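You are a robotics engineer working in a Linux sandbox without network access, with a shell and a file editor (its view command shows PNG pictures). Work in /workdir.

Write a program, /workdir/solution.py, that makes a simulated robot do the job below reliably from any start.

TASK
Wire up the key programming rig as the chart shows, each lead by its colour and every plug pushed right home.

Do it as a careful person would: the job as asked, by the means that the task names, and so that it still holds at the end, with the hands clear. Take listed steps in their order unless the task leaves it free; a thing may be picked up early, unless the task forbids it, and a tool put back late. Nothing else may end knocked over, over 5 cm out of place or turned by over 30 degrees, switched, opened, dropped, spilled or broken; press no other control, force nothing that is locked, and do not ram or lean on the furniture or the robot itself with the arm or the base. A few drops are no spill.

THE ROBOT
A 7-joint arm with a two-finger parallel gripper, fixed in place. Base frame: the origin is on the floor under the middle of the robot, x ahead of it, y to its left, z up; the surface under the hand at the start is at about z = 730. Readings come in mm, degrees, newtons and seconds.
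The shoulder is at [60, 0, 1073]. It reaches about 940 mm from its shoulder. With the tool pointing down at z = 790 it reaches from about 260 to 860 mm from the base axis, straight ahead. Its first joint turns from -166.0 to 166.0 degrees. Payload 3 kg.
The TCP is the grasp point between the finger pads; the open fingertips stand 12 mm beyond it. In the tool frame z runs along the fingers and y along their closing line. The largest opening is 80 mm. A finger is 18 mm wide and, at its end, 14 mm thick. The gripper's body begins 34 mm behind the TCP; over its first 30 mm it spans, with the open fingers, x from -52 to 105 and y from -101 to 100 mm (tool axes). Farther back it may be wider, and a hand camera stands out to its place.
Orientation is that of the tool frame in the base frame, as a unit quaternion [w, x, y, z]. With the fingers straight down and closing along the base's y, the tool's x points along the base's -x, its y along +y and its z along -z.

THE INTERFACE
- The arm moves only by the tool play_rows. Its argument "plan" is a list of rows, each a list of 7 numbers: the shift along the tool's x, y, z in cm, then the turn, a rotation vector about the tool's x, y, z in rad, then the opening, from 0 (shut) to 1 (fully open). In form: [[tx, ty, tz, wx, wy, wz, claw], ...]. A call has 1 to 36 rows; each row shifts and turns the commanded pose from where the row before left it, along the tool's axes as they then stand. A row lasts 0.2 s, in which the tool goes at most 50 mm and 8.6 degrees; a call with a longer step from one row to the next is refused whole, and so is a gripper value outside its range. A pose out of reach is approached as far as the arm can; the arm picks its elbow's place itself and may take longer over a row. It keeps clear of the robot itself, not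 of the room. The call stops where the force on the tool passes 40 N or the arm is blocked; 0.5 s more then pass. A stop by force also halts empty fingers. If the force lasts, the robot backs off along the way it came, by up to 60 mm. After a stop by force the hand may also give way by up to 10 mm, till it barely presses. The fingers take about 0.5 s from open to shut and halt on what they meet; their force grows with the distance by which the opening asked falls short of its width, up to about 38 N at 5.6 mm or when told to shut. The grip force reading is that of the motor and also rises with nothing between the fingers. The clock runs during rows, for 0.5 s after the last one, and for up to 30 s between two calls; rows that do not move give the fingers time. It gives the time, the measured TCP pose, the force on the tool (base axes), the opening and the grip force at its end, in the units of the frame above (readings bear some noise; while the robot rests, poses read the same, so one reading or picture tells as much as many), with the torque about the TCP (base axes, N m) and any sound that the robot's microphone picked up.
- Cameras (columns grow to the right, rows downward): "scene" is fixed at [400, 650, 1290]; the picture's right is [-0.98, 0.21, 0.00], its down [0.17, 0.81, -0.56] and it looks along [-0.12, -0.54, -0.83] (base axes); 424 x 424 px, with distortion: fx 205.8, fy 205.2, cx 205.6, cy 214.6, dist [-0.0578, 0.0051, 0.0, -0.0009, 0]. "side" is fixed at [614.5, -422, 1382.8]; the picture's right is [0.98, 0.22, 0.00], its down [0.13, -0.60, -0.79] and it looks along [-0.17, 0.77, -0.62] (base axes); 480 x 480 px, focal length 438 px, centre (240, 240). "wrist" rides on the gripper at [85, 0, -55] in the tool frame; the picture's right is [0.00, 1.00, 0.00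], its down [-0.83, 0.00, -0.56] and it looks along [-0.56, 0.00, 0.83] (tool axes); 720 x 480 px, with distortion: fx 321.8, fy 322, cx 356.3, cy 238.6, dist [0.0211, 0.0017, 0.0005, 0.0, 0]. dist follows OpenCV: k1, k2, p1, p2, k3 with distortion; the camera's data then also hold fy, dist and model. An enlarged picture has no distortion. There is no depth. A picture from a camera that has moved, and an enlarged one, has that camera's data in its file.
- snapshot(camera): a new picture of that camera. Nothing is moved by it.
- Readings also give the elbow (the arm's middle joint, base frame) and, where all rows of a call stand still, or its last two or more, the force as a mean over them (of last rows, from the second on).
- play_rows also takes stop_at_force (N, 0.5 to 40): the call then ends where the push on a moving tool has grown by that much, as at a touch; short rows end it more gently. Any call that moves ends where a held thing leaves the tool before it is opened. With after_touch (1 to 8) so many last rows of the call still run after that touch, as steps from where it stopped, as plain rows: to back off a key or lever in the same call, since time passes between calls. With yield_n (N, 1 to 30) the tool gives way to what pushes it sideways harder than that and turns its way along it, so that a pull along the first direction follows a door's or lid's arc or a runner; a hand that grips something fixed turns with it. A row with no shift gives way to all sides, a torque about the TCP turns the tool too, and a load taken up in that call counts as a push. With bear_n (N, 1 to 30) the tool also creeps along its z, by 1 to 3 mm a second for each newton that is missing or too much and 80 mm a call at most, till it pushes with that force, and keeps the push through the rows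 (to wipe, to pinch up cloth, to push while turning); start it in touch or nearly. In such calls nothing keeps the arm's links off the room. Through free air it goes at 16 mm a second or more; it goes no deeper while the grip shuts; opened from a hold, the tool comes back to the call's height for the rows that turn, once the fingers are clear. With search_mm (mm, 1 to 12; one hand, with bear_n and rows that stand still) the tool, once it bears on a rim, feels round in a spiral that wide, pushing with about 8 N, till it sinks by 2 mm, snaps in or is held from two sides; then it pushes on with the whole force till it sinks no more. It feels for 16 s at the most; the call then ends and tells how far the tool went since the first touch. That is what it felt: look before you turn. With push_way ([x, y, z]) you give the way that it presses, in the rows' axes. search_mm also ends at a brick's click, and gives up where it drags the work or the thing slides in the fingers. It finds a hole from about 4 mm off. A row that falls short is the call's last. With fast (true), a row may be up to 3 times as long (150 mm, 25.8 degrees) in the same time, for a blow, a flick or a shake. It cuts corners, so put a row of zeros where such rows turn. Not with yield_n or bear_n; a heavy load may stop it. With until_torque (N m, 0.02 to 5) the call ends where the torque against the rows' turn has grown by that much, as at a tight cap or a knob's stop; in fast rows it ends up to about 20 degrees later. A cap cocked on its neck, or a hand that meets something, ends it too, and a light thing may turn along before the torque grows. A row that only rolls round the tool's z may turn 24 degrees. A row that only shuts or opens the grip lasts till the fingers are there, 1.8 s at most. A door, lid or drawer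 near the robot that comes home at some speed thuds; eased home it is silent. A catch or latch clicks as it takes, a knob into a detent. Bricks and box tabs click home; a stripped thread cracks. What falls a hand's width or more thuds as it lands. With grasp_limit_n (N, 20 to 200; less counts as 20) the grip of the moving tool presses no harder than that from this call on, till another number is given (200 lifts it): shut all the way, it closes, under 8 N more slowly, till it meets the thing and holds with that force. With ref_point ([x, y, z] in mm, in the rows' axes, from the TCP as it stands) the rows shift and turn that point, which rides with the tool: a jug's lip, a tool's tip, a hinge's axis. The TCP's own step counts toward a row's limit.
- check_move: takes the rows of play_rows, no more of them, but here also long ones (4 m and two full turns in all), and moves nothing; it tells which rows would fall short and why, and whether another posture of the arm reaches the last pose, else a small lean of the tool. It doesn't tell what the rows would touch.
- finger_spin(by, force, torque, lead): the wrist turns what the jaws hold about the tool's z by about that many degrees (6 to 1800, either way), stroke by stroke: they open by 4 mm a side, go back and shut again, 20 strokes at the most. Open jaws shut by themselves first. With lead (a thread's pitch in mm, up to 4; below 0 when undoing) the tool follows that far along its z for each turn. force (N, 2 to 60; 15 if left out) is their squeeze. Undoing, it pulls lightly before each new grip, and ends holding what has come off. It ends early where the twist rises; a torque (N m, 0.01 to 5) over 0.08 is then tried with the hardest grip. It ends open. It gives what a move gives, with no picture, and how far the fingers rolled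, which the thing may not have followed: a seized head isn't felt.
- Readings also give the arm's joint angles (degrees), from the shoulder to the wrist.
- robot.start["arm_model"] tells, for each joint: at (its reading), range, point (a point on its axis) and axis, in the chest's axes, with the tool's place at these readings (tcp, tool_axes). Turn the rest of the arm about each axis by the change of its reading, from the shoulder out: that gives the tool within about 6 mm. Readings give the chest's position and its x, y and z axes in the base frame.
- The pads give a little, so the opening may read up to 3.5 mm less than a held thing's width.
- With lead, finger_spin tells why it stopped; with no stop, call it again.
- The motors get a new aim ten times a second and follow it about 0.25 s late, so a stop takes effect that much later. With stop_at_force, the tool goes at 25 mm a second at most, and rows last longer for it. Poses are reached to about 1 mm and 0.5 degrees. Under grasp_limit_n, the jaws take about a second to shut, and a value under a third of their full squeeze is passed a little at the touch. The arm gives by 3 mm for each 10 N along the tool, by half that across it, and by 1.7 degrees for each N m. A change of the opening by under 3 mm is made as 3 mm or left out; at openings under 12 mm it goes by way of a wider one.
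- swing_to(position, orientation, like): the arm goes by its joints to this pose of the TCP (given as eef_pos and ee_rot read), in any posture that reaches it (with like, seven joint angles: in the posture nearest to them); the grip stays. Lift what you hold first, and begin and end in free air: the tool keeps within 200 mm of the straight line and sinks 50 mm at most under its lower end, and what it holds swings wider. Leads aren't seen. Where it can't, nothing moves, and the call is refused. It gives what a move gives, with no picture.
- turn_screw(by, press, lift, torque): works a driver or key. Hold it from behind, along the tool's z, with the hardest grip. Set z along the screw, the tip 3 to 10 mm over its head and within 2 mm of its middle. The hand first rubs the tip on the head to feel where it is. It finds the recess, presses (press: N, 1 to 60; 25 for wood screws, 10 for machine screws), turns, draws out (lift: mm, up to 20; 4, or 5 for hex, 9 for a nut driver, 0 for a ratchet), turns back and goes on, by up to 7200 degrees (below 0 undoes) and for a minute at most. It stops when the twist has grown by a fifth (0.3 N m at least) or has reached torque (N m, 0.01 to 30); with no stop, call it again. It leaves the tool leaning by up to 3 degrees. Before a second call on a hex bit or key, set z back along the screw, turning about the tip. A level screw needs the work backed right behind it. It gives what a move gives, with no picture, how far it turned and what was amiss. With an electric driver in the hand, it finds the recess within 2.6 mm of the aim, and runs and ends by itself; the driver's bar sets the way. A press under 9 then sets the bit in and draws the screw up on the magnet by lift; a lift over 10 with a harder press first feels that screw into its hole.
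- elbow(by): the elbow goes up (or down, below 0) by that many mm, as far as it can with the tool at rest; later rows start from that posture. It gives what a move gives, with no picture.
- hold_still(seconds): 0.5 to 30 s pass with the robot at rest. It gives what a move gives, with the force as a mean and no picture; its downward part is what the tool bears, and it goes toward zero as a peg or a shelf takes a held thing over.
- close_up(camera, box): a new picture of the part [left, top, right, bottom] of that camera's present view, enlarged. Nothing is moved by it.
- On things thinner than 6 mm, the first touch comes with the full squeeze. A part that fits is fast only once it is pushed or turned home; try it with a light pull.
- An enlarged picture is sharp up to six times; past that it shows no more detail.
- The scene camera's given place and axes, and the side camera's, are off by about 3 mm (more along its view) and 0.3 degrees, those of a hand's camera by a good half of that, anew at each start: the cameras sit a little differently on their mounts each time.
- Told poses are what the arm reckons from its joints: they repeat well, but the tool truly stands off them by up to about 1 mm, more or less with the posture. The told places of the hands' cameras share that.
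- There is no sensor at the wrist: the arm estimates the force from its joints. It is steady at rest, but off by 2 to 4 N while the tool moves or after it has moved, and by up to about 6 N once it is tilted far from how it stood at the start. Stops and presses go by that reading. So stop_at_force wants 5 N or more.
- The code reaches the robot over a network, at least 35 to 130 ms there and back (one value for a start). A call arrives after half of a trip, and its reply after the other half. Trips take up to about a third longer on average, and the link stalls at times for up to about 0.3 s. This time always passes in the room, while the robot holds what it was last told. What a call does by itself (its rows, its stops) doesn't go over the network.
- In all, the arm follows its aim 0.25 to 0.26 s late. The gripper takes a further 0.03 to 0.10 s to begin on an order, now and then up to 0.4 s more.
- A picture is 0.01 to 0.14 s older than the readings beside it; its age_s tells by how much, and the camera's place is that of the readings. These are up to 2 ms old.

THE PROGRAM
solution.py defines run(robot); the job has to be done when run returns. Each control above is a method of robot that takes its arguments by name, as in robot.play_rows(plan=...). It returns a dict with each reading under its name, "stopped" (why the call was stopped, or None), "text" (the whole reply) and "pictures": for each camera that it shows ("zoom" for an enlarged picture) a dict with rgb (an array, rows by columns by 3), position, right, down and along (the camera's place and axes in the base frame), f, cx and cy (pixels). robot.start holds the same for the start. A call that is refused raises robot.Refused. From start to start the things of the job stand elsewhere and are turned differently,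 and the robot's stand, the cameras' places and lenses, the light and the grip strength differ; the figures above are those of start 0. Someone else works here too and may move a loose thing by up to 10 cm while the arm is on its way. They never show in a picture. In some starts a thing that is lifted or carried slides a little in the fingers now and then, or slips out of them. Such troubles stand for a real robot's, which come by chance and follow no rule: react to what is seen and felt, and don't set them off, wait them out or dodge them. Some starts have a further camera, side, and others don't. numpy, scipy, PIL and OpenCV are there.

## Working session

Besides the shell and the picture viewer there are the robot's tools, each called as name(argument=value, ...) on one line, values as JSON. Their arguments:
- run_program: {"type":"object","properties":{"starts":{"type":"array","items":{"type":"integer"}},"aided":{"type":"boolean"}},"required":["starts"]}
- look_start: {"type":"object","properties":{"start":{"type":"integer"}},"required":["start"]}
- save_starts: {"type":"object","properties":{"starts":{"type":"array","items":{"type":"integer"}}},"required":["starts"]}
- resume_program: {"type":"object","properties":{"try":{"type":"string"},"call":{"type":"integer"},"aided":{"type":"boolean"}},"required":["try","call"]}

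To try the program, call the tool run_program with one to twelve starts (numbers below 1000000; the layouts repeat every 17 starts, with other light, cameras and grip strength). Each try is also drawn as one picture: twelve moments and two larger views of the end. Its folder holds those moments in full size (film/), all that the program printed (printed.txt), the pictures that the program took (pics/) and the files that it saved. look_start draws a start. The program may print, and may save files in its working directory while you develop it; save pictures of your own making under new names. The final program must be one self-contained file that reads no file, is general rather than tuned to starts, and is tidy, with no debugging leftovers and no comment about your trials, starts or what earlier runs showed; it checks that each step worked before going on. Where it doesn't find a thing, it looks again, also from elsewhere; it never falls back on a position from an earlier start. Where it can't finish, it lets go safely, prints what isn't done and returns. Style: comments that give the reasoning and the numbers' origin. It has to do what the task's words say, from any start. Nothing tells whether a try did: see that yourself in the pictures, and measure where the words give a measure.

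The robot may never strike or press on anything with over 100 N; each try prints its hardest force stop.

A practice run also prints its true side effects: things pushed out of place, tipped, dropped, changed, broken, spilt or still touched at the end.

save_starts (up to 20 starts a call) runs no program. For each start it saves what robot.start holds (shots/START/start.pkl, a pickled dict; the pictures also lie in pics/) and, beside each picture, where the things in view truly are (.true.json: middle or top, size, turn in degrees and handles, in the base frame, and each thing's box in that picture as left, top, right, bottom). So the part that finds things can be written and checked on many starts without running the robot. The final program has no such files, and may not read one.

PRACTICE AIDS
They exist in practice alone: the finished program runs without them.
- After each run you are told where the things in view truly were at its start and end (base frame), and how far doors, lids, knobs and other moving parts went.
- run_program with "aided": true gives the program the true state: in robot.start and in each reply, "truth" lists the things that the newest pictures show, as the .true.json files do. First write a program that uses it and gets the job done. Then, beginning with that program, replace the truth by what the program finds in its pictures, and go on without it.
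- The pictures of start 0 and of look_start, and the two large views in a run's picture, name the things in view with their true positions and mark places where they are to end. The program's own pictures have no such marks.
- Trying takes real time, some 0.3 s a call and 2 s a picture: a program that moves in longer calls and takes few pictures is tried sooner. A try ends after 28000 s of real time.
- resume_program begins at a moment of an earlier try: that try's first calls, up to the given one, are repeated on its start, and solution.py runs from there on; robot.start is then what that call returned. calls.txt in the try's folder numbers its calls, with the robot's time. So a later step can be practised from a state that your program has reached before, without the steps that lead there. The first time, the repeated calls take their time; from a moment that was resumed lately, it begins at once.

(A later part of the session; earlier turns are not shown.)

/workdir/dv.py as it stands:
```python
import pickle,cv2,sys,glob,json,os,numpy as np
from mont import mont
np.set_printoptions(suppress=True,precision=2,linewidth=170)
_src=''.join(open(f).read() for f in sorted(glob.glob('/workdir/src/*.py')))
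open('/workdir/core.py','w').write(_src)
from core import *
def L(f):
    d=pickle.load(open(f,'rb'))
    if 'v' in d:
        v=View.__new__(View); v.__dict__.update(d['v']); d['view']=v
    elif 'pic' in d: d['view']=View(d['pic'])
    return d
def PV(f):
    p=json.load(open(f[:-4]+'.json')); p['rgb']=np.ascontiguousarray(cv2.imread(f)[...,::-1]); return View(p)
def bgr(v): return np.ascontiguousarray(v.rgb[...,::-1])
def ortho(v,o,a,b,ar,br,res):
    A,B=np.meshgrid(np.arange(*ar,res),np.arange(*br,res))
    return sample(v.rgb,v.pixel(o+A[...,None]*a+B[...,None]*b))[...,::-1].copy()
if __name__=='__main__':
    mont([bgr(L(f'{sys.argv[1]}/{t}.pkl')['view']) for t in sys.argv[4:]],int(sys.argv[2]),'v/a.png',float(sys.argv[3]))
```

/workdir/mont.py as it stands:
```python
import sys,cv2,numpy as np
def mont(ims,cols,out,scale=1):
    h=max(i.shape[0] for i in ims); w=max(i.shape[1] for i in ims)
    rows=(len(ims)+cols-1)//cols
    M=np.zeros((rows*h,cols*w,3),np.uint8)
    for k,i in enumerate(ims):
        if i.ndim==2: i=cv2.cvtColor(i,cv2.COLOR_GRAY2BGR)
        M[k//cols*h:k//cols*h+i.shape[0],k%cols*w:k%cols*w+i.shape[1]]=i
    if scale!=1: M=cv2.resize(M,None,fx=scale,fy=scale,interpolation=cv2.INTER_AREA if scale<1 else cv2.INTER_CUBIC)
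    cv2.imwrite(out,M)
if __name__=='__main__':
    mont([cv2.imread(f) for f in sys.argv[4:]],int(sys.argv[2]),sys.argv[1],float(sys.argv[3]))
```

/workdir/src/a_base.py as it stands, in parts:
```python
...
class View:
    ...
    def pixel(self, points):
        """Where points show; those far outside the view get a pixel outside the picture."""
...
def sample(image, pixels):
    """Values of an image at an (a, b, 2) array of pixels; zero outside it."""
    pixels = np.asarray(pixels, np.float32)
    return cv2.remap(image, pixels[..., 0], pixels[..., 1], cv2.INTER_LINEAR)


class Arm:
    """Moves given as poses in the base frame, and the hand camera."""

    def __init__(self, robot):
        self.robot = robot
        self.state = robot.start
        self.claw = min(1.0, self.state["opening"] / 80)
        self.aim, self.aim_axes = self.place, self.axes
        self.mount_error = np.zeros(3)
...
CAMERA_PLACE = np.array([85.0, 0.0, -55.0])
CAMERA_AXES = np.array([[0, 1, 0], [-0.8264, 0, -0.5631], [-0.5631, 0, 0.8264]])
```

View /workdir/v/a.png

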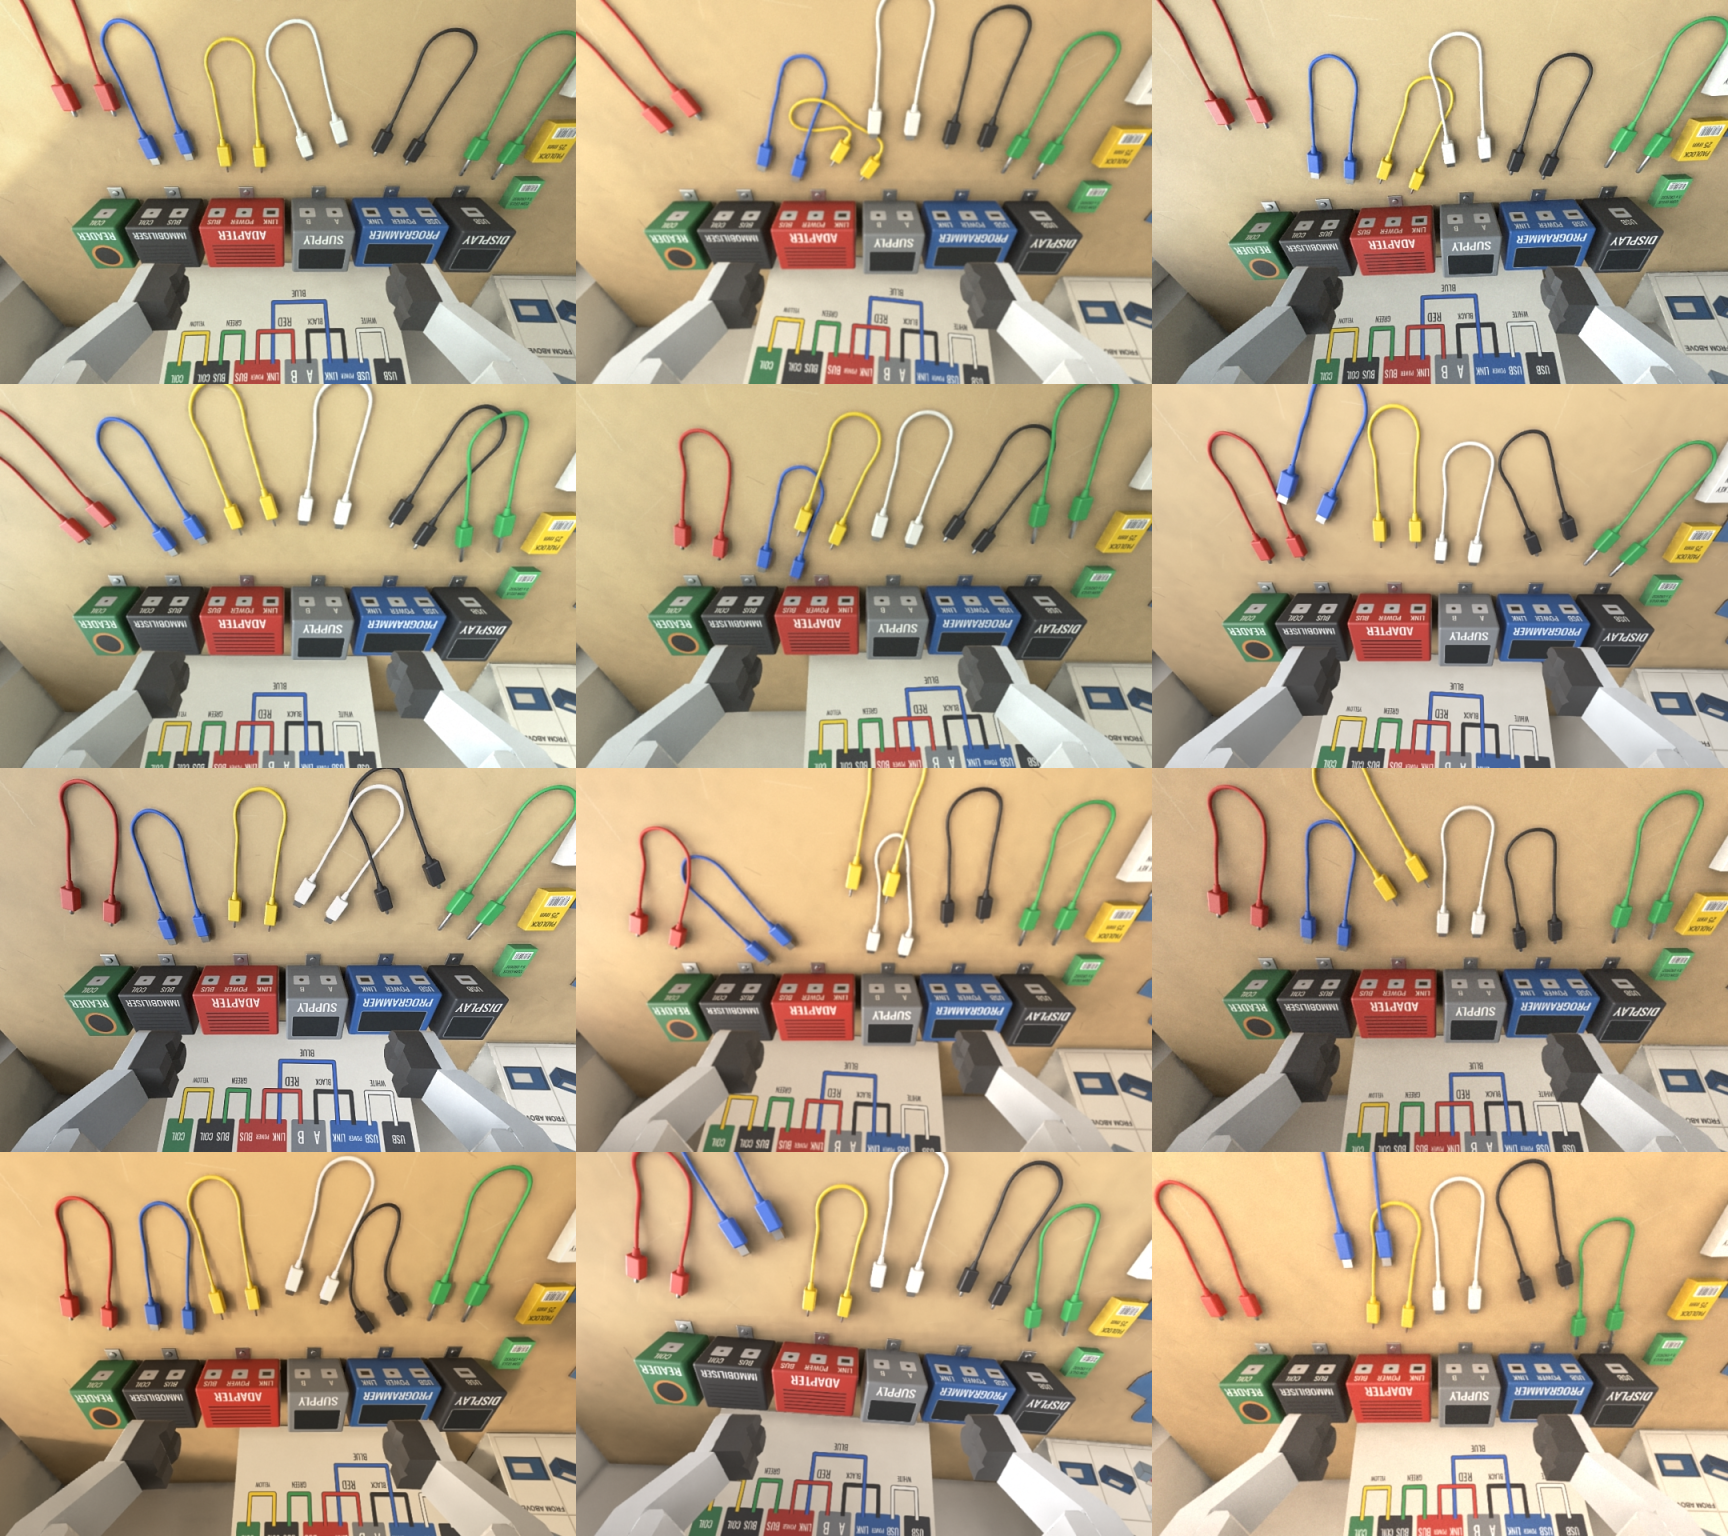

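```bash
cd /workdir; cat > t5.py <<'E'
from dv import *
ims=[]
for s,t in [(0,'f0'),(7,'f17'),(9,'f80_1')]:
    d=L(f'runs/008_start{s}/{t}.pkl'); v=d['view']
    v.o=CAMERA_PLACE.copy(); v.M=CAMERA_AXES.copy()
    y0=40 if t=='f80_1' else 0
    im=ortho(v,np.array([9,y0,0.]),np.array([0,1.,0]),np.array([0,0,-1.]),(-30,30),(-20,25),.1)
    for y in range(-30,30,5): cv2.line(im,((y+30)*10,0),((y+30)*10,12),(0,0,255)); cv2.putText(im,str(y),((y+30)*10,24),0,.4,(0,0,255))
    for z in range(-20,25,5): cv2.line(im,(0,(z+20)*10),(12,(z+20)*10),(0,0,255)); cv2.putText(im,str(-z),(14,(z+20)*10+4),0,.4,(0,0,255))
    ims.append(im)
mont(ims,3,'v/a.png')
for s in range(3):
  for t in ['chart','top0','rig1','f0','near2']:
    d=L(f'runs/008_start{s}/{t}.pkl'); v=d['view']; R=v.M.T@CAMERA_AXES
    print(s,t,R.T@(v.o-d['pos']),np.degrees(Rotation.from_matrix(R.T@d['R']).as_rotvec()))
E
python3 t5.py
```

```text
0 chart [ 85.76   0.38 -55.04] [ 0.01 -0.02  0.03]
0 top0 [ 85.73   0.11 -54.62] [ 0.01 -0.03 -0.05]
0 rig1 [ 85.75  -0.06 -55.06] [-0.1   0.05  0.02]
0 f0 [ 85.92   0.14 -54.94] [-0.09  0.02  0.05]
0 near2 [ 85.8    0.17 -55.08] [-0.15 -0.11 -0.19]
1 chart [ 84.72   0.55 -54.9 ] [-0.05 -0.08 -0.09]
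1 top0 [ 84.85   0.97 -55.02] [0.1  0.05 0.01]
1 rig1 [ 84.7    0.48 -55.08] [-0.1  -0.03 -0.04]
1 f0 [ 84.94   0.5  -54.88] [-0.12 -0.05 -0.06]
1 near2 [ 85.08   0.63 -54.89] [-0.02 -0.08 -0.09]
2 chart [ 86.2   -0.71 -55.14] [-0.02 -0.09 -0.05]
2 top0 [ 85.77  -0.36 -54.7 ] [ 0.04 -0.09 -0.05]
2 rig1 [ 85.84  -0.6  -54.68] [ 0.01 -0.15 -0.01]
2 f0 [ 85.58  -0.36 -55.09] [-0.06  0.03  0.03]
2 near2 [ 85.95  -0.59 -55.11] [-0.03 -0.01 -0.01]
```

View /workdir/v/a.png

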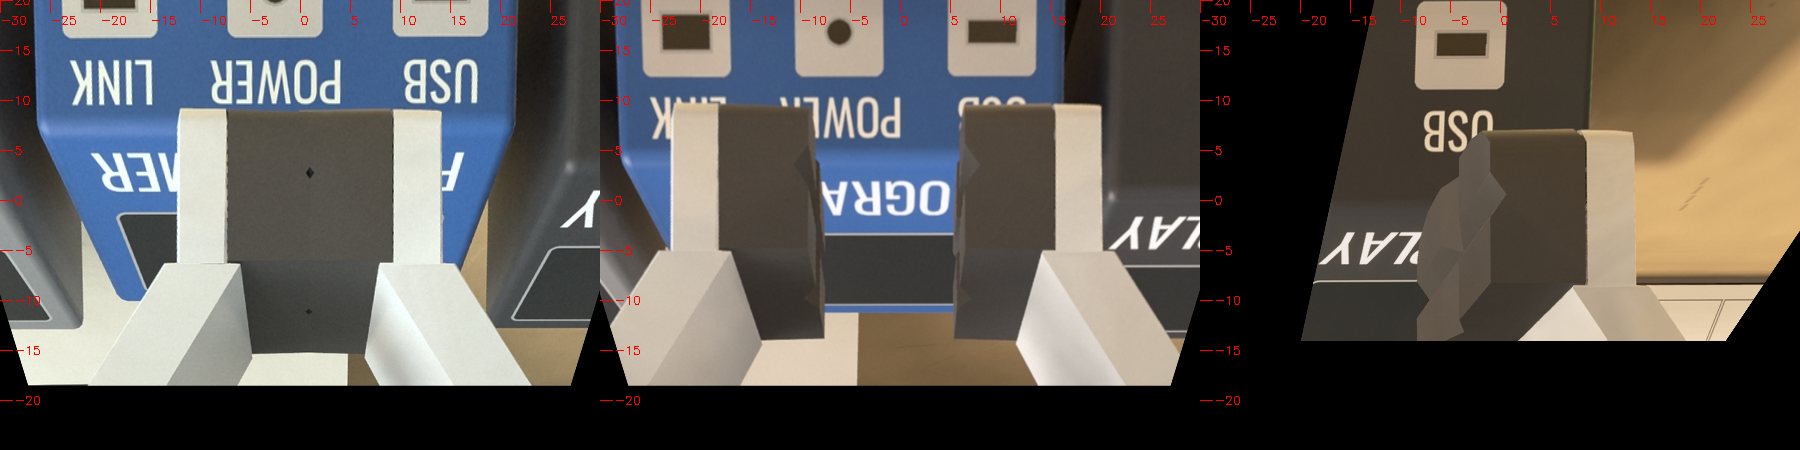

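```bash
cd /workdir; python3 - <<'E'
s=open('src/a_base.py').read()
i=s.index('class Arm:')
edge='''def edge_lines(view, ends, inside):
    """Middle, half length vector and outward normal, in pixels, of straight edges (n, 2, 3)."""
    pixels = view.pixel(ends)
    middle, half = pixels.mean(1), (pixels[:, 1] - pixels[:, 0]) / 2
    normal = half[:, ::-1] * [1, -1] / (np.linalg.norm(half, axis=1, keepdims=True) + 1e-9)
    normal *= np.sign(np.sum((middle - view.pixel(inside)) * normal, 1, keepdims=True))
    return middle, half, normal


def edge_profiles(image, middle, half, normal, reach):
    """The picture across each edge, inside first, as the mean along it: (n, 2 reach + 1, channels)."""
    along = np.linspace(-1, 1, 12)[None, :, None, None]
    across = np.arange(-reach, reach + 1)[None, None, :, None]
    pixels = middle[:, None, None] + along * half[:, None, None] + across * normal[:, None, None]
    values = sample(image, pixels.reshape(-1, 2 * reach + 1, 2))
    return values.reshape(len(middle), 12, 2 * reach + 1, -1).mean(1)


def peak(response):
    """Place of each row's maximum from the row's middle, to a fraction of a pixel, and its height."""
    rows = np.arange(len(response))
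    top = np.clip(response.argmax(1), 1, response.shape[1] - 2)
    before, at, after = (response[rows, top + k] for k in (-1, 0, 1))
    shift = np.clip((after - before) / 2 / np.maximum(2 * at - before - after, 1e-6), -1, 1)
    return top + shift - (response.shape[1] - 1) / 2, at


def fit_light_shape(views, shape, reaches):
    """Shift (mm) that lays a light shape's edges on the pictures, and the edges' mean miss in mm.

    shape(view) gives the edges (n, 2, 3) and a point on the light side of each. The search
    narrows through `reaches` (mm).
    """
    shift = np.zeros(3)
    for reach in reaches:
        seen = []
        for view in views:
            ends, inside = shape(view)
            middle, half, normal = edge_lines(view, ends + shift, inside + shift)
            scale = view.K[0, 0] / np.linalg.norm(ends.mean((0, 1)) - view.o)
            light = view.rgb.min(2).astype(np.float32)
            profile = edge_profiles(light, middle, half, normal, int(reach * scale) + 3)[..., 0]
            offset, height = peak(-ndimage.gaussian_filter1d(profile, 1.2, order=1, mode="nearest"))
            seen.append((view, ends, inside, middle + offset[:, None] * normal, scale, height))

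        def misses(shift):
            result = []
            for view, ends, inside, found, scale, _ in seen:
                middle, _, normal = edge_lines(view, ends + shift, inside + shift)
                result.append(np.sum((found - middle) * normal, 1) / scale)
            return np.concatenate(result)

        shift = least_squares(misses, shift, loss="cauchy", f_scale=reach / 10).x
    # An edge of under 2 grey levels a pixel is grain, not an edge.
    faint = np.concatenate([entry[-1] for entry in seen]) < 2
    return shift, np.mean(np.where(faint, 1.0, np.minimum(np.abs(misses(shift)), 1.0)))


'''
s=s[:i]+edge+s[i:]
open('src/a_base.py','w').write(s)
E
cat > t6.py <<'E'
from dv import *
def fing(o,sg,x0=8.75,y0=8.3,y1=8.3,z0=-6):
    y=sg*(o/2+y0); yy=sg*(o/2+y1)
    e=[[[x0,y,z],[x0,y,z+4]] for z in(-4.5,0)]+[[[x,yy,z0],[x-4,yy,z0]] for x in (7,2.5)]
    ins=[[x0,y+3*sg,0]]*2+[[4,yy+3*sg,z0-3]]*2
    return np.array(e,float),np.array(ins,float)
A=[];B=[]
for s in range(12):
    out=[]
    for tags in (['f80_-1','f80_1'],['f17'],['f0']):
        vs=[]
        for t in tags:
            d=L(f'runs/008_start{s}/{t}.pkl'); v=d['view']; v.o=CAMERA_PLACE.copy(); v.M=CAMERA_AXES.copy()
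            o=d['state']['opening']
            v.sh=fing(o,int(t[4:])) if t.startswith('f80') else tuple(np.concatenate(x) for x in zip(fing(o,1),fing(o,-1)))
            vs.append(v)
        sh,m=fit_light_shape(vs,lambda v:v.sh,[4,2,.7]); out+=[-sh,round(m,3)]
    A.append(out[0]); print(s,*out,pickle.load(open('rigs.pkl','rb'))[s][0][2]-out[0][2])
print(np.mean(A,0),np.std(A,0))
E
python3 t6.py
```

```text
0 [-2.11 -1.03  0.27] 0.016 [-4.9  -0.92 -0.36] 0.201 [-0.76 -0.95 -1.01] 0.092 772.8004362342846
1 [-1.9  -0.45 -0.35] 0.017 [-5.08 -0.4  -0.82] 0.211 [-0.23 -0.43 -1.41] 0.096 772.2047196167559
2 [-1.64 -1.88  1.26] 0.037 [-4.61 -1.78  1.04] 0.225 [-0.3  -1.87 -1.29] 0.168 771.9681989837005
3 [-1.15 -1.15  1.1 ] 0.011 [-4.53 -1.09  0.88] 0.213 [ 0.57 -1.16 -1.79] 0.167 772.0784760676021
4 [-2.38  0.38 -0.38] 0.009 [-5.47  0.42 -0.93] 0.213 [-0.95  0.43 -3.72] 0.102 772.5454551496215
5 [ 0.86  1.73 -1.53] 0.512 [-7.57 -1.6   1.85] 0.235 [-3.53 -1.69  1.33] 0.259 774.7037403519024
6 [-3.07  0.01  0.55] 0.031 [-6.27 -0.    0.17] 0.209 [-1.86  0.01 -1.75] 0.204 772.3310007693611
7 [ 1.65  1.4  -3.51] 0.037 [-1.64  1.34 -3.71] 0.215 [ 2.89  1.42 -6.62] 0.089 772.6612686501575
8 [-3.68 -1.45  2.41] 0.017 [-6.69 -1.37  2.12] 0.218 [-2.33 -1.46  1.23] 0.261 771.8654588382778
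9 [ 2.58 -2.23 -0.56] 0.509 [-5.71  1.24  2.59] 0.229 [-1.15  1.31  2.05] 0.254 775.5840619290949
10 [-1.64 -0.81 -0.7 ] 0.015 [-4.55 -0.76 -1.28] 0.196 [-0.4  -0.79 -1.8 ] 0.108 771.7619646246105
11 [-2.51  0.99  0.06] 0.036 [-5.48  1.   -0.23] 0.203 [-0.95  1.08 -1.3 ] 0.259 772.9953668867716
[-1.25 -0.37 -0.11] [1.85 1.23 1.43]
```

```bash
cd /workdir && ls && cat src/a_base.py
```

```text
cam.py
core.py
dev.py
dv.py
e1.py
lib0.py
mont.py
obs.pkl
pics
pk.py
rig0.pkl
rigs.pkl
runs
shots
solution.py
src
start0
t1.py
t2.py
t3.py
t4.py
t5.py
t6.py
v
import cv2
import numpy as np
from scipy import ndimage
from scipy.optimize import least_squares
from scipy.spatial.transform import Rotation

UP = np.array([0.0, 0.0, 1.0])
SHOULDER = np.array([60.0, 0.0, 1073.0])


class Trouble(Exception):
    """A step did not work; the message says which."""


def spin(axis, degrees):
    return Rotation.from_euler(axis, degrees, degrees=True).as_matrix()


def heading(degrees):
    return spin("z", degrees)[:, 0]


def wrap(degrees):
    return (degrees + 180.0) % 360.0 - 180.0


def tool_axes(yaw, pitch=0.0):
    """Fingers down, the camera behind them looking along `yaw`; `pitch` swings the tips ahead."""
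    return spin("z", yaw) @ spin("y", -pitch) @ np.diag([-1.0, 1.0, -1.0])


class View:
    """A picture with its camera. `o` is the camera's place, the rows of `M` are its axes."""

    def __init__(self, pic):
        self.rgb = pic["rgb"]
        self.o = np.array(pic["position"], float)
        left, _, right = np.linalg.svd(np.array([pic["right"], pic["down"], pic["along"]], float))
        self.M = left @ right
        self.K = np.array([[pic["f"], 0, pic["cx"]], [0, pic.get("fy", pic["f"]), pic["cy"]], [0, 0, 1.0]])
        self.dist = np.array(pic.get("dist", np.zeros(5)), float)

    def pixel(self, points):
        """Where points show; those far outside the view get a pixel outside the picture."""
        c = (np.asarray(points, float) - self.o) @ self.M.T
        ahead = c[..., 2] > 0.4 * np.linalg.norm(c, axis=-1)
        depth = np.where(ahead, c[..., 2], 1e9)
        x, y = c[..., 0] / depth, c[..., 1] / depth
        r2 = x * x + y * y
        k1, k2, p1, p2, k3 = self.dist
        gain = 1 + r2 * (k1 + r2 * (k2 + r2 * k3))
        col = (x * gain + 2 * p1 * x * y + p2 * (r2 + 2 * x * x)) * self.K[0, 0] + self.K[0, 2]
        row = (y * gain + 2 * p2 * x * y + p1 * (r2 + 2 * y * y)) * self.K[1, 1] + self.K[1, 2]
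        return np.where(ahead[..., None], np.stack([col, row], -1), -999.0)

    def rays(self, pixels):
        flat = cv2.undistortPoints(np.asarray(pixels, float).reshape(-1, 1, 2), self.K, self.dist).reshape(-1, 2)
        way = np.c_[flat, np.ones(len(flat))] @ self.M
        return way / np.linalg.norm(way, axis=1, keepdims=True)

    def shows(self, pixels, margin=0):
        rows, cols = self.rgb.shape[:2]
        return np.all((pixels >= margin) & (pixels <= np.array([cols, rows]) - 1 - margin), axis=-1)


def sample(image, pixels):
    """Values of an image at an (a, b, 2) array of pixels; zero outside it."""
    pixels = np.asarray(pixels, np.float32)
    return cv2.remap(image, pixels[..., 0], pixels[..., 1], cv2.INTER_LINEAR)


def edge_lines(view, ends, inside):
    """Middle, half length vector and outward normal, in pixels, of straight edges (n, 2, 3)."""
    pixels = view.pixel(ends)
    middle, half = pixels.mean(1), (pixels[:, 1] - pixels[:, 0]) / 2
    normal = half[:, ::-1] * [1, -1] / (np.linalg.norm(half, axis=1, keepdims=True) + 1e-9)
    normal *= np.sign(np.sum((middle - view.pixel(inside)) * normal, 1, keepdims=True))
    return middle, half, normal


def edge_profiles(image, middle, half, normal, reach):
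    """The picture across each edge, inside first, as the mean along it: (n, 2 reach + 1, channels)."""
    along = np.linspace(-1, 1, 12)[None, :, None, None]
    across = np.arange(-reach, reach + 1)[None, None, :, None]
    pixels = middle[:, None, None] + along * half[:, None, None] + across * normal[:, None, None]
    values = sample(image, pixels.reshape(-1, 2 * reach + 1, 2))
    return values.reshape(len(middle), 12, 2 * reach + 1, -1).mean(1)


def peak(response):
    """Place of each row's maximum from the row's middle, to a fraction of a pixel, and its height."""
    rows = np.arange(len(response))
    top = np.clip(response.argmax(1), 1, response.shape[1] - 2)
    before, at, after = (response[rows, top + k] for k in (-1, 0, 1))
    shift = np.clip((after - before) / 2 / np.maximum(2 * at - before - after, 1e-6), -1, 1)
    return top + shift - (response.shape[1] - 1) / 2, at


def fit_light_shape(views, shape, reaches):
    """Shift (mm) that lays a light shape's edges on the pictures, and the edges' mean miss in mm.

    shape(view) gives the edges (n, 2, 3) and a point on the light side of each. The search
    narrows through `reaches` (mm).
    """
    shift = np.zeros(3)
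    for reach in reaches:
        seen = []
        for view in views:
            ends, inside = shape(view)
            middle, half, normal = edge_lines(view, ends + shift, inside + shift)
            scale = view.K[0, 0] / np.linalg.norm(ends.mean((0, 1)) - view.o)
            light = view.rgb.min(2).astype(np.float32)
            profile = edge_profiles(light, middle, half, normal, int(reach * scale) + 3)[..., 0]
            offset, height = peak(-ndimage.gaussian_filter1d(profile, 1.2, order=1, mode="nearest"))
            seen.append((view, ends, inside, middle + offset[:, None] * normal, scale, height))

        def misses(shift):
            result = []
            for view, ends, inside, found, scale, _ in seen:
                middle, _, normal = edge_lines(view, ends + shift, inside + shift)
                result.append(np.sum((found - middle) * normal, 1) / scale)
            return np.concatenate(result)

        shift = least_squares(misses, shift, loss="cauchy", f_scale=reach / 10).x
    # An edge of under 2 grey levels a pixel is grain, not an edge.
    faint = np.concatenate([entry[-1] for entry in seen]) < 2
    return shift, np.mean(np.where(faint, 1.0, np.minimum(np.abs(misses(shift)), 1.0)))


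class Arm:
    """Moves given as poses in the base frame, and the hand camera."""

    def __init__(self, robot):
        self.robot = robot
        self.state = robot.start
        self.claw = min(1.0, self.state["opening"] / 80)
        self.aim, self.aim_axes = self.place, self.axes
        self.mount_error = np.zeros(3)
        self.lens = View(robot.start["pictures"]["wrist"])

    @property
    def place(self):
        return np.array(self.state["eef_pos"], float)

    @property
    def axes(self):
        w, x, y, z = self.state["ee_rot"]
        return Rotation.from_quat([x, y, z, w]).as_matrix()

    @property
    def force(self):
        return np.array(self.state["force"], float)

    def rows(self, poses, step):
        """Rows from the commanded pose through `poses`, at most `step` mm and 8 degrees each."""
        place, axes, rows = self.aim, self.aim_axes, []
        for goal, goal_axes in poses:
            turn = Rotation.from_matrix(axes.T @ goal_axes).as_rotvec()
            count = int(np.ceil(max(np.linalg.norm(goal - place) / step, np.degrees(np.linalg.norm(turn)) / 8, 1)))
            for _ in range(count):
                rows.append([*(axes.T @ (goal - place) / count / 10), *(turn / count), self.claw])
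                axes = axes @ Rotation.from_rotvec(turn / count).as_matrix()
            place = goal
        return np.array(rows).tolist()

    def play(self, rows, **options):
        """Runs rows and keeps track of the commanded pose. True if all of them were reached."""
        for first in range(0, len(rows), 36):
            part = rows[first:first + 36]
            self.state = self.robot.play_rows(plan=part, **options)
            if self.state["stopped"] or "out of reach" in self.state["text"]:
                self.aim, self.aim_axes = self.place, self.axes
                return False
            for row in part:
                self.aim = self.aim + self.aim_axes @ row[:3] * 10
                self.aim_axes = self.aim_axes @ Rotation.from_rotvec(row[3:6]).as_matrix()
        return True

    def move(self, *poses, step=45, **options):
        return self.play(self.rows(poses, step), **options)

    def grip(self, opening, **options):
        self.claw = opening / 80
        self.play([[0, 0, 0, 0, 0, 0, self.claw]], **options)

    def look(self, at=None, zoom=1):
        """A hand-camera view, enlarged about the point `at` if one is given."""
        if at is None:
            view = View(self.robot.snapshot(camera="wrist")["pictures"]["wrist"])
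        else:
            size = np.array(self.lens.rgb.shape[1::-1])
            half = size / zoom / 2
            middle = np.clip(self.camera().pixel(at), half, size - half)
            box = [int(round(x)) for x in (*(middle - half), *(middle + half))]
            view = View(self.robot.close_up(camera="wrist", box=box)["pictures"]["zoom"])
        view.o = view.o + self.axes @ self.mount_error
        return view

    def camera(self):
        """The hand camera as it stands now, without taking a picture."""
        self.lens.o = self.place + self.axes @ (CAMERA_PLACE + self.mount_error)
        self.lens.M = CAMERA_AXES @ self.axes.T
        return self.lens


CAMERA_PLACE = np.array([85.0, 0.0, -55.0])
CAMERA_AXES = np.array([[0, 1, 0], [-0.8264, 0, -0.5631], [-0.5631, 0, 0.8264]])
```

```bash
cd /workdir && cat src/b_rig.py dev.py e1.py dv.py t6.py t4.py; sed -n 1,200p cam.py
```

```text
def rig_guesses(views, table):
    """Likely (first socket, heading) pairs, best first, from the blue, red and green cases in a row."""
    cell = 10
    x, y = np.meshgrid(np.arange(-1000, 1100, cell), np.arange(-1000, 1000, cell))
    points = np.stack([x, y, np.full(x.shape, table + 65)], -1).astype(float)
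    total, seen = np.zeros(x.shape + (3,), np.float32), np.zeros(x.shape, np.float32)
    for view in views:
        r, g, b = cv2.split(view.rgb.astype(np.float32) + 8)
        hues = np.stack([(b > 1.35 * r) & (b > 1.1 * g), (r > 1.55 * g) & (r > 1.55 * b),
                         (g > 1.2 * r) & (g > 1.1 * b)], -1)
        pixels = view.pixel(points)
        total += sample(hues.astype(np.float32), pixels)
        seen += view.shows(pixels)
    share = total / np.maximum(seen, 1)[..., None]
    share[np.hypot(x - SHOULDER[0], y) > 930] = 0
    share = cv2.GaussianBlur(share, (0, 0), 2)
    guesses = []
    for yaw in range(0, 360, 3):
        def at(hue, along):
            shift = (along * heading(yaw - 90) + 30 * heading(yaw)) / cell
            return cv2.warpAffine(share[..., hue], np.array([[1, 0, -shift[0]], [0, 1, -shift[1]]]), x.shape[::-1])
        score = np.cbrt((at(0, 82) + at(0, 142)) * (at(1, 321) + at(1, 381)) * at(2, 565) / 4)
        score *= np.maximum(0, 1 - 2 * (at(0, 231) + at(1, 231) + at(1, 473)))
        best = np.unravel_index(score.argmax(), score.shape)
        guesses.append((score[best], np.array([x[best], y[best], table], float), yaw))
    guesses.sort(key=lambda guess: -guess[0])
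    return guesses


import pickle as _pk, time as _tm
def dump(tag,view,arm,**k):
    _pk.dump(dict(v=dict(view.__dict__),pos=arm.place,R=arm.axes,state={a:b for a,b in arm.state.items() if a!='pictures'},**k),open(f'{tag}.pkl','wb'))
def rep(arm,tag=''):
    s=arm.state
    print(tag,'t',s['time'],'e',np.round(arm.place-arm.aim,1),'F',s['force'],'T',s['torque'],'o',s['opening'],s['grip_force'],'j',s['joint angles'],[l for l in s['text'].split('\n') if l.split(':')[0] not in ('time','eef_pos','ee_rot','force','torque','opening','grip_force','joint angles','elbow','chest position','chest axes') and not l.startswith('joints allow')])
def run(robot):
    arm=Arm(robot)
    s,o,yaw=rig_guesses([View(p) for p in robot.start['pictures'].values()],730)[0]
    print(s,o,yaw); n=heading(yaw); u=heading(yaw-90)
    arm.move((o+282*u-170*n+300*UP,tool_axes(yaw,0))); rep(arm); dump('chart',arm.look(),arm)
    truth=[]
    for i,k in enumerate([60,300,540]):
        arm.move((o+k*u-140*n+220*UP,tool_axes(yaw,-20))); rep(arm); dump(f'top{i}',arm.look(),arm,truth=robot.start['truth'])
    for i,k in enumerate([465,282,100]):
        arm.move((o+k*u-120*n+170*UP,tool_axes(yaw,5))); rep(arm); dump(f'rig{i}',arm.look(),arm)
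    for g in [80,17,0]:
        arm.grip(g)
        if g==80:
            for sg in (-1,1): dump(f'f80_{sg}',arm.look(arm.place+arm.axes@[9,sg*49,3],4),arm)
        else: dump(f'f{g}',arm.look(arm.place+arm.axes@[9,0,3],3),arm)
    arm.grip(32)
    T=[t for t in robot.start['truth'] if 'plug' in t['name']]
    for i,t in enumerate(T[::2]):
        c=np.array(t['centre']); y=t['yaw']+90
        arm.move((c+95*UP+10*heading(y),tool_axes(y,0))); rep(arm); dump(f'near{i}',arm.look(),arm,truth=t); dump(f'nearz{i}',arm.look(c,3),arm,truth=t)
import pickle,cv2,sys,glob,json,os,numpy as np
from mont import mont
np.set_printoptions(suppress=True,precision=2,linewidth=170)
_src=''.join(open(f).read() for f in sorted(glob.glob('/workdir/src/*.py')))
open('/workdir/core.py','w').write(_src)
from core import *
def L(f):
    d=pickle.load(open(f,'rb'))
    if 'v' in d:
        v=View.__new__(View); v.__dict__.update(d['v']); d['view']=v
    elif 'pic' in d: d['view']=View(d['pic'])
    return d
def PV(f):
    p=json.load(open(f[:-4]+'.json')); p['rgb']=np.ascontiguousarray(cv2.imread(f)[...,::-1]); return View(p)
def bgr(v): return np.ascontiguousarray(v.rgb[...,::-1])
def ortho(v,o,a,b,ar,br,res):
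    A,B=np.meshgrid(np.arange(*ar,res),np.arange(*br,res))
    return sample(v.rgb,v.pixel(o+A[...,None]*a+B[...,None]*b))[...,::-1].copy()
if __name__=='__main__':
    mont([bgr(L(f'{sys.argv[1]}/{t}.pkl')['view']) for t in sys.argv[4:]],int(sys.argv[2]),'v/a.png',float(sys.argv[3]))
from dv import *
def fing(o,sg,x0=8.75,y0=8.3,y1=8.3,z0=-6):
    y=sg*(o/2+y0); yy=sg*(o/2+y1)
    e=[[[x0,y,z],[x0,y,z+4]] for z in(-4.5,0)]+[[[x,yy,z0],[x-4,yy,z0]] for x in (7,2.5)]
    ins=[[x0,y+3*sg,0]]*2+[[4,yy+3*sg,z0-3]]*2
    return np.array(e,float),np.array(ins,float)
A=[];B=[]
for s in range(12):
    out=[]
    for tags in (['f80_-1','f80_1'],['f17'],['f0']):
        vs=[]
        for t in tags:
            d=L(f'runs/008_start{s}/{t}.pkl'); v=d['view']; v.o=CAMERA_PLACE.copy(); v.M=CAMERA_AXES.copy()
            o=d['state']['opening']
            v.sh=fing(o,int(t[4:])) if t.startswith('f80') else tuple(np.concatenate(x) for x in zip(fing(o,1),fing(o,-1)))
            vs.append(v)
        sh,m=fit_light_shape(vs,lambda v:v.sh,[4,2,.7]); out+=[-sh,round(m,3)]
    A.append(out[0]); print(s,*out,pickle.load(open('rigs.pkl','rb'))[s][0][2]-out[0][2])
print(np.mean(A,0),np.std(A,0))
from dv import *
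from cam import plates
S=np.array([0,70,112,154,210.4,252.4,308.9,350.9,392.9,452.1,494.1,565.2])
G={0:(390,530),1:(380,530),2:(280,570),3:(490,560),4:(420,490),5:(440,590),6:(490,500),7:(270,560),8:(350,560),9:(340,630),10:(300,510),11:(380,600)}
rigs={}
for s in range(12):
    obs=[]; n=heading(45); u=heading(-45); o=np.r_[G[s],730.]
    for i in range(3):
        v=L(f'runs/008_start{s}/rig{i}.pkl')['view']; P=plates(v)
        for d in v.rays(P):
            h=v.o+d*(770-v.o[2])/d[2]
            if abs((h-o)@n)<30: obs.append((h,v.o,d))
    us=np.array([(x[0]-o)@u for x in obs]); sh=min(np.arange(-30,30,.5),key=lambda t:np.minimum(np.abs(us[:,None]-t-S).min(1),8).sum())
    P=[]
    for k in S:
        ob=[x for x,a in zip(obs,us) if abs(a-sh-k)<12]
        if len(ob)<2: P.append([np.nan]*3); continue
        A=sum(np.eye(3)-np.outer(x[2],x[2]) for x in ob); b=sum((np.eye(3)-np.outer(x[2],x[2]))@x[1] for x in ob); P.append(np.linalg.solve(A,b))
    P=np.array(P); ok=~np.isnan(P[:,0]); m=P[ok].mean(0); u=np.r_[np.linalg.svd(P[ok,:2]-m[:2])[2][0],0]; u*=np.sign(u[0]); n=np.cross(UP,u)
    a=(P-m)@u-S; o=m+u*np.nanmean(a); yaw=np.degrees(np.arctan2(n[1],n[0]))
    print(s,len(obs),o,round(yaw,2),'du',np.round(a-np.nanmean(a),1),'dn',np.nanmax(np.abs((P-m)@n)).round(1),'reach',np.hypot(*(o+565*u-SHOULDER)[:2]).round())
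    rigs[s]=(o,yaw)
pickle.dump(rigs,open('rigs.pkl','wb'))
mont([bgr(L(f'runs/008_start{s}/chart.pkl')['view']) for s in range(12)],3,'v/a.png',.8)
import numpy as np,cv2
class View:
    def __init__(s,pic):
        s.rgb=pic['rgb']; s.o=np.array(pic['position'],float)
        M=np.array([pic['right'],pic['down'],pic['along']],float); u,_,v=np.linalg.svd(M); s.M=u@v
        s.K=np.array([[pic['f'],0,pic['cx']],[0,pic.get('fy',pic['f']),pic['cy']],[0,0,1.]])
        s.dist=np.array(pic.get('dist',np.zeros(5)),float)
    def px(s,P):
        c=(np.asarray(P,float)-s.o)@s.M.T
        x=c[...,0]/c[...,2]; y=c[...,1]/c[...,2]; r2=x*x+y*y
        k1,k2,p1,p2,k3=s.dist; g=1+r2*(k1+r2*(k2+r2*k3))
        xd=x*g+2*p1*x*y+p2*(r2+2*x*x); yd=y*g+p1*(r2+2*y*y)+2*p2*x*y
        return np.stack([xd*s.K[0,0]+s.K[0,2],yd*s.K[1,1]+s.K[1,2]],-1)
    def ray(s,uv):
        n=cv2.undistortPoints(np.asarray(uv,float).reshape(-1,1,2),s.K,s.dist).reshape(-1,2)
        d=np.c_[n,np.ones(len(n))]@s.M
        return d/np.linalg.norm(d,axis=1,keepdims=True)
    def hit(s,uv,p,n):
        d=s.ray(uv); return s.o+d*(((np.array(p)-s.o)@n)/(d@n))[:,None]
    def ortho(s,o,a,b,ar,br,res):
        A,B=np.meshgrid(np.arange(*ar,res),np.arange(*br,res))
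        uv=s.px(o+A[...,None]*a+B[...,None]*b).astype(np.float32)
        return cv2.remap(s.rgb,uv[...,0],uv[...,1],cv2.INTER_CUBIC)
def plates(v):
    g=v.rgb.min(2).astype(np.float32); out=[]
    for th in range(60,220,10):
        m=(g>th).astype(np.uint8)
        cs,h=cv2.findContours(m,cv2.RETR_CCOMP,cv2.CHAIN_APPROX_NONE)
        for i,c in enumerate(cs):
            if h[0][i][3]>=0 or h[0][i][2]<0: continue
            k=h[0][i][2]
            if h[0][k][0]>=0: continue
            A=cv2.contourArea(c); a=cv2.contourArea(cs[k])
            if A<150 or A>30000 or not .02<a/A<.4 or A<.93*cv2.contourArea(cv2.convexHull(c)): continue
            M=cv2.moments(c); m2=cv2.moments(cs[k])
            p=np.array([M['m10'],M['m01']])/M['m00']; q=np.array([m2['m10'],m2['m01']])/m2['m00']
            if np.linalg.norm(p-q)>.08*A**.5: continue
            out.append((q,A,a))
    res=[]
    while out:
        q=out[0][0]; grp=[o for o in out if np.linalg.norm(o[0]-q)<4]; out=[o for o in out if np.linalg.norm(o[0]-q)>=4]
        res.append(np.mean([o[0] for o in grp],0))
    return np.array(res).reshape(-1,2)
```

```bash
cd /workdir && python3 dv.py runs/008_start0 3 0.8 chart top0 top1 top2 rig0 rig1 near0 near2 nearz2 && ls runs v && cat mont.py
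```

```text
runs:
002_start0
003_start0
004_start0
005_start0
006_start0
008_start0
008_start1
008_start10
008_start11
008_start2
008_start3
008_start4
008_start5
008_start6
008_start7
008_start8
008_start9

v:
a.png
b.png
scene.png
side.png
wrist.png
import sys,cv2,numpy as np
def mont(ims,cols,out,scale=1):
    h=max(i.shape[0] for i in ims); w=max(i.shape[1] for i in ims)
    rows=(len(ims)+cols-1)//cols
    M=np.zeros((rows*h,cols*w,3),np.uint8)
    for k,i in enumerate(ims):
        if i.ndim==2: i=cv2.cvtColor(i,cv2.COLOR_GRAY2BGR)
        M[k//cols*h:k//cols*h+i.shape[0],k%cols*w:k%cols*w+i.shape[1]]=i
    if scale!=1: M=cv2.resize(M,None,fx=scale,fy=scale,interpolation=cv2.INTER_AREA if scale<1 else cv2.INTER_CUBIC)
    cv2.imwrite(out,M)
if __name__=='__main__':
    mont([cv2.imread(f) for f in sys.argv[4:]],int(sys.argv[2]),sys.argv[1],float(sys.argv[3]))
```

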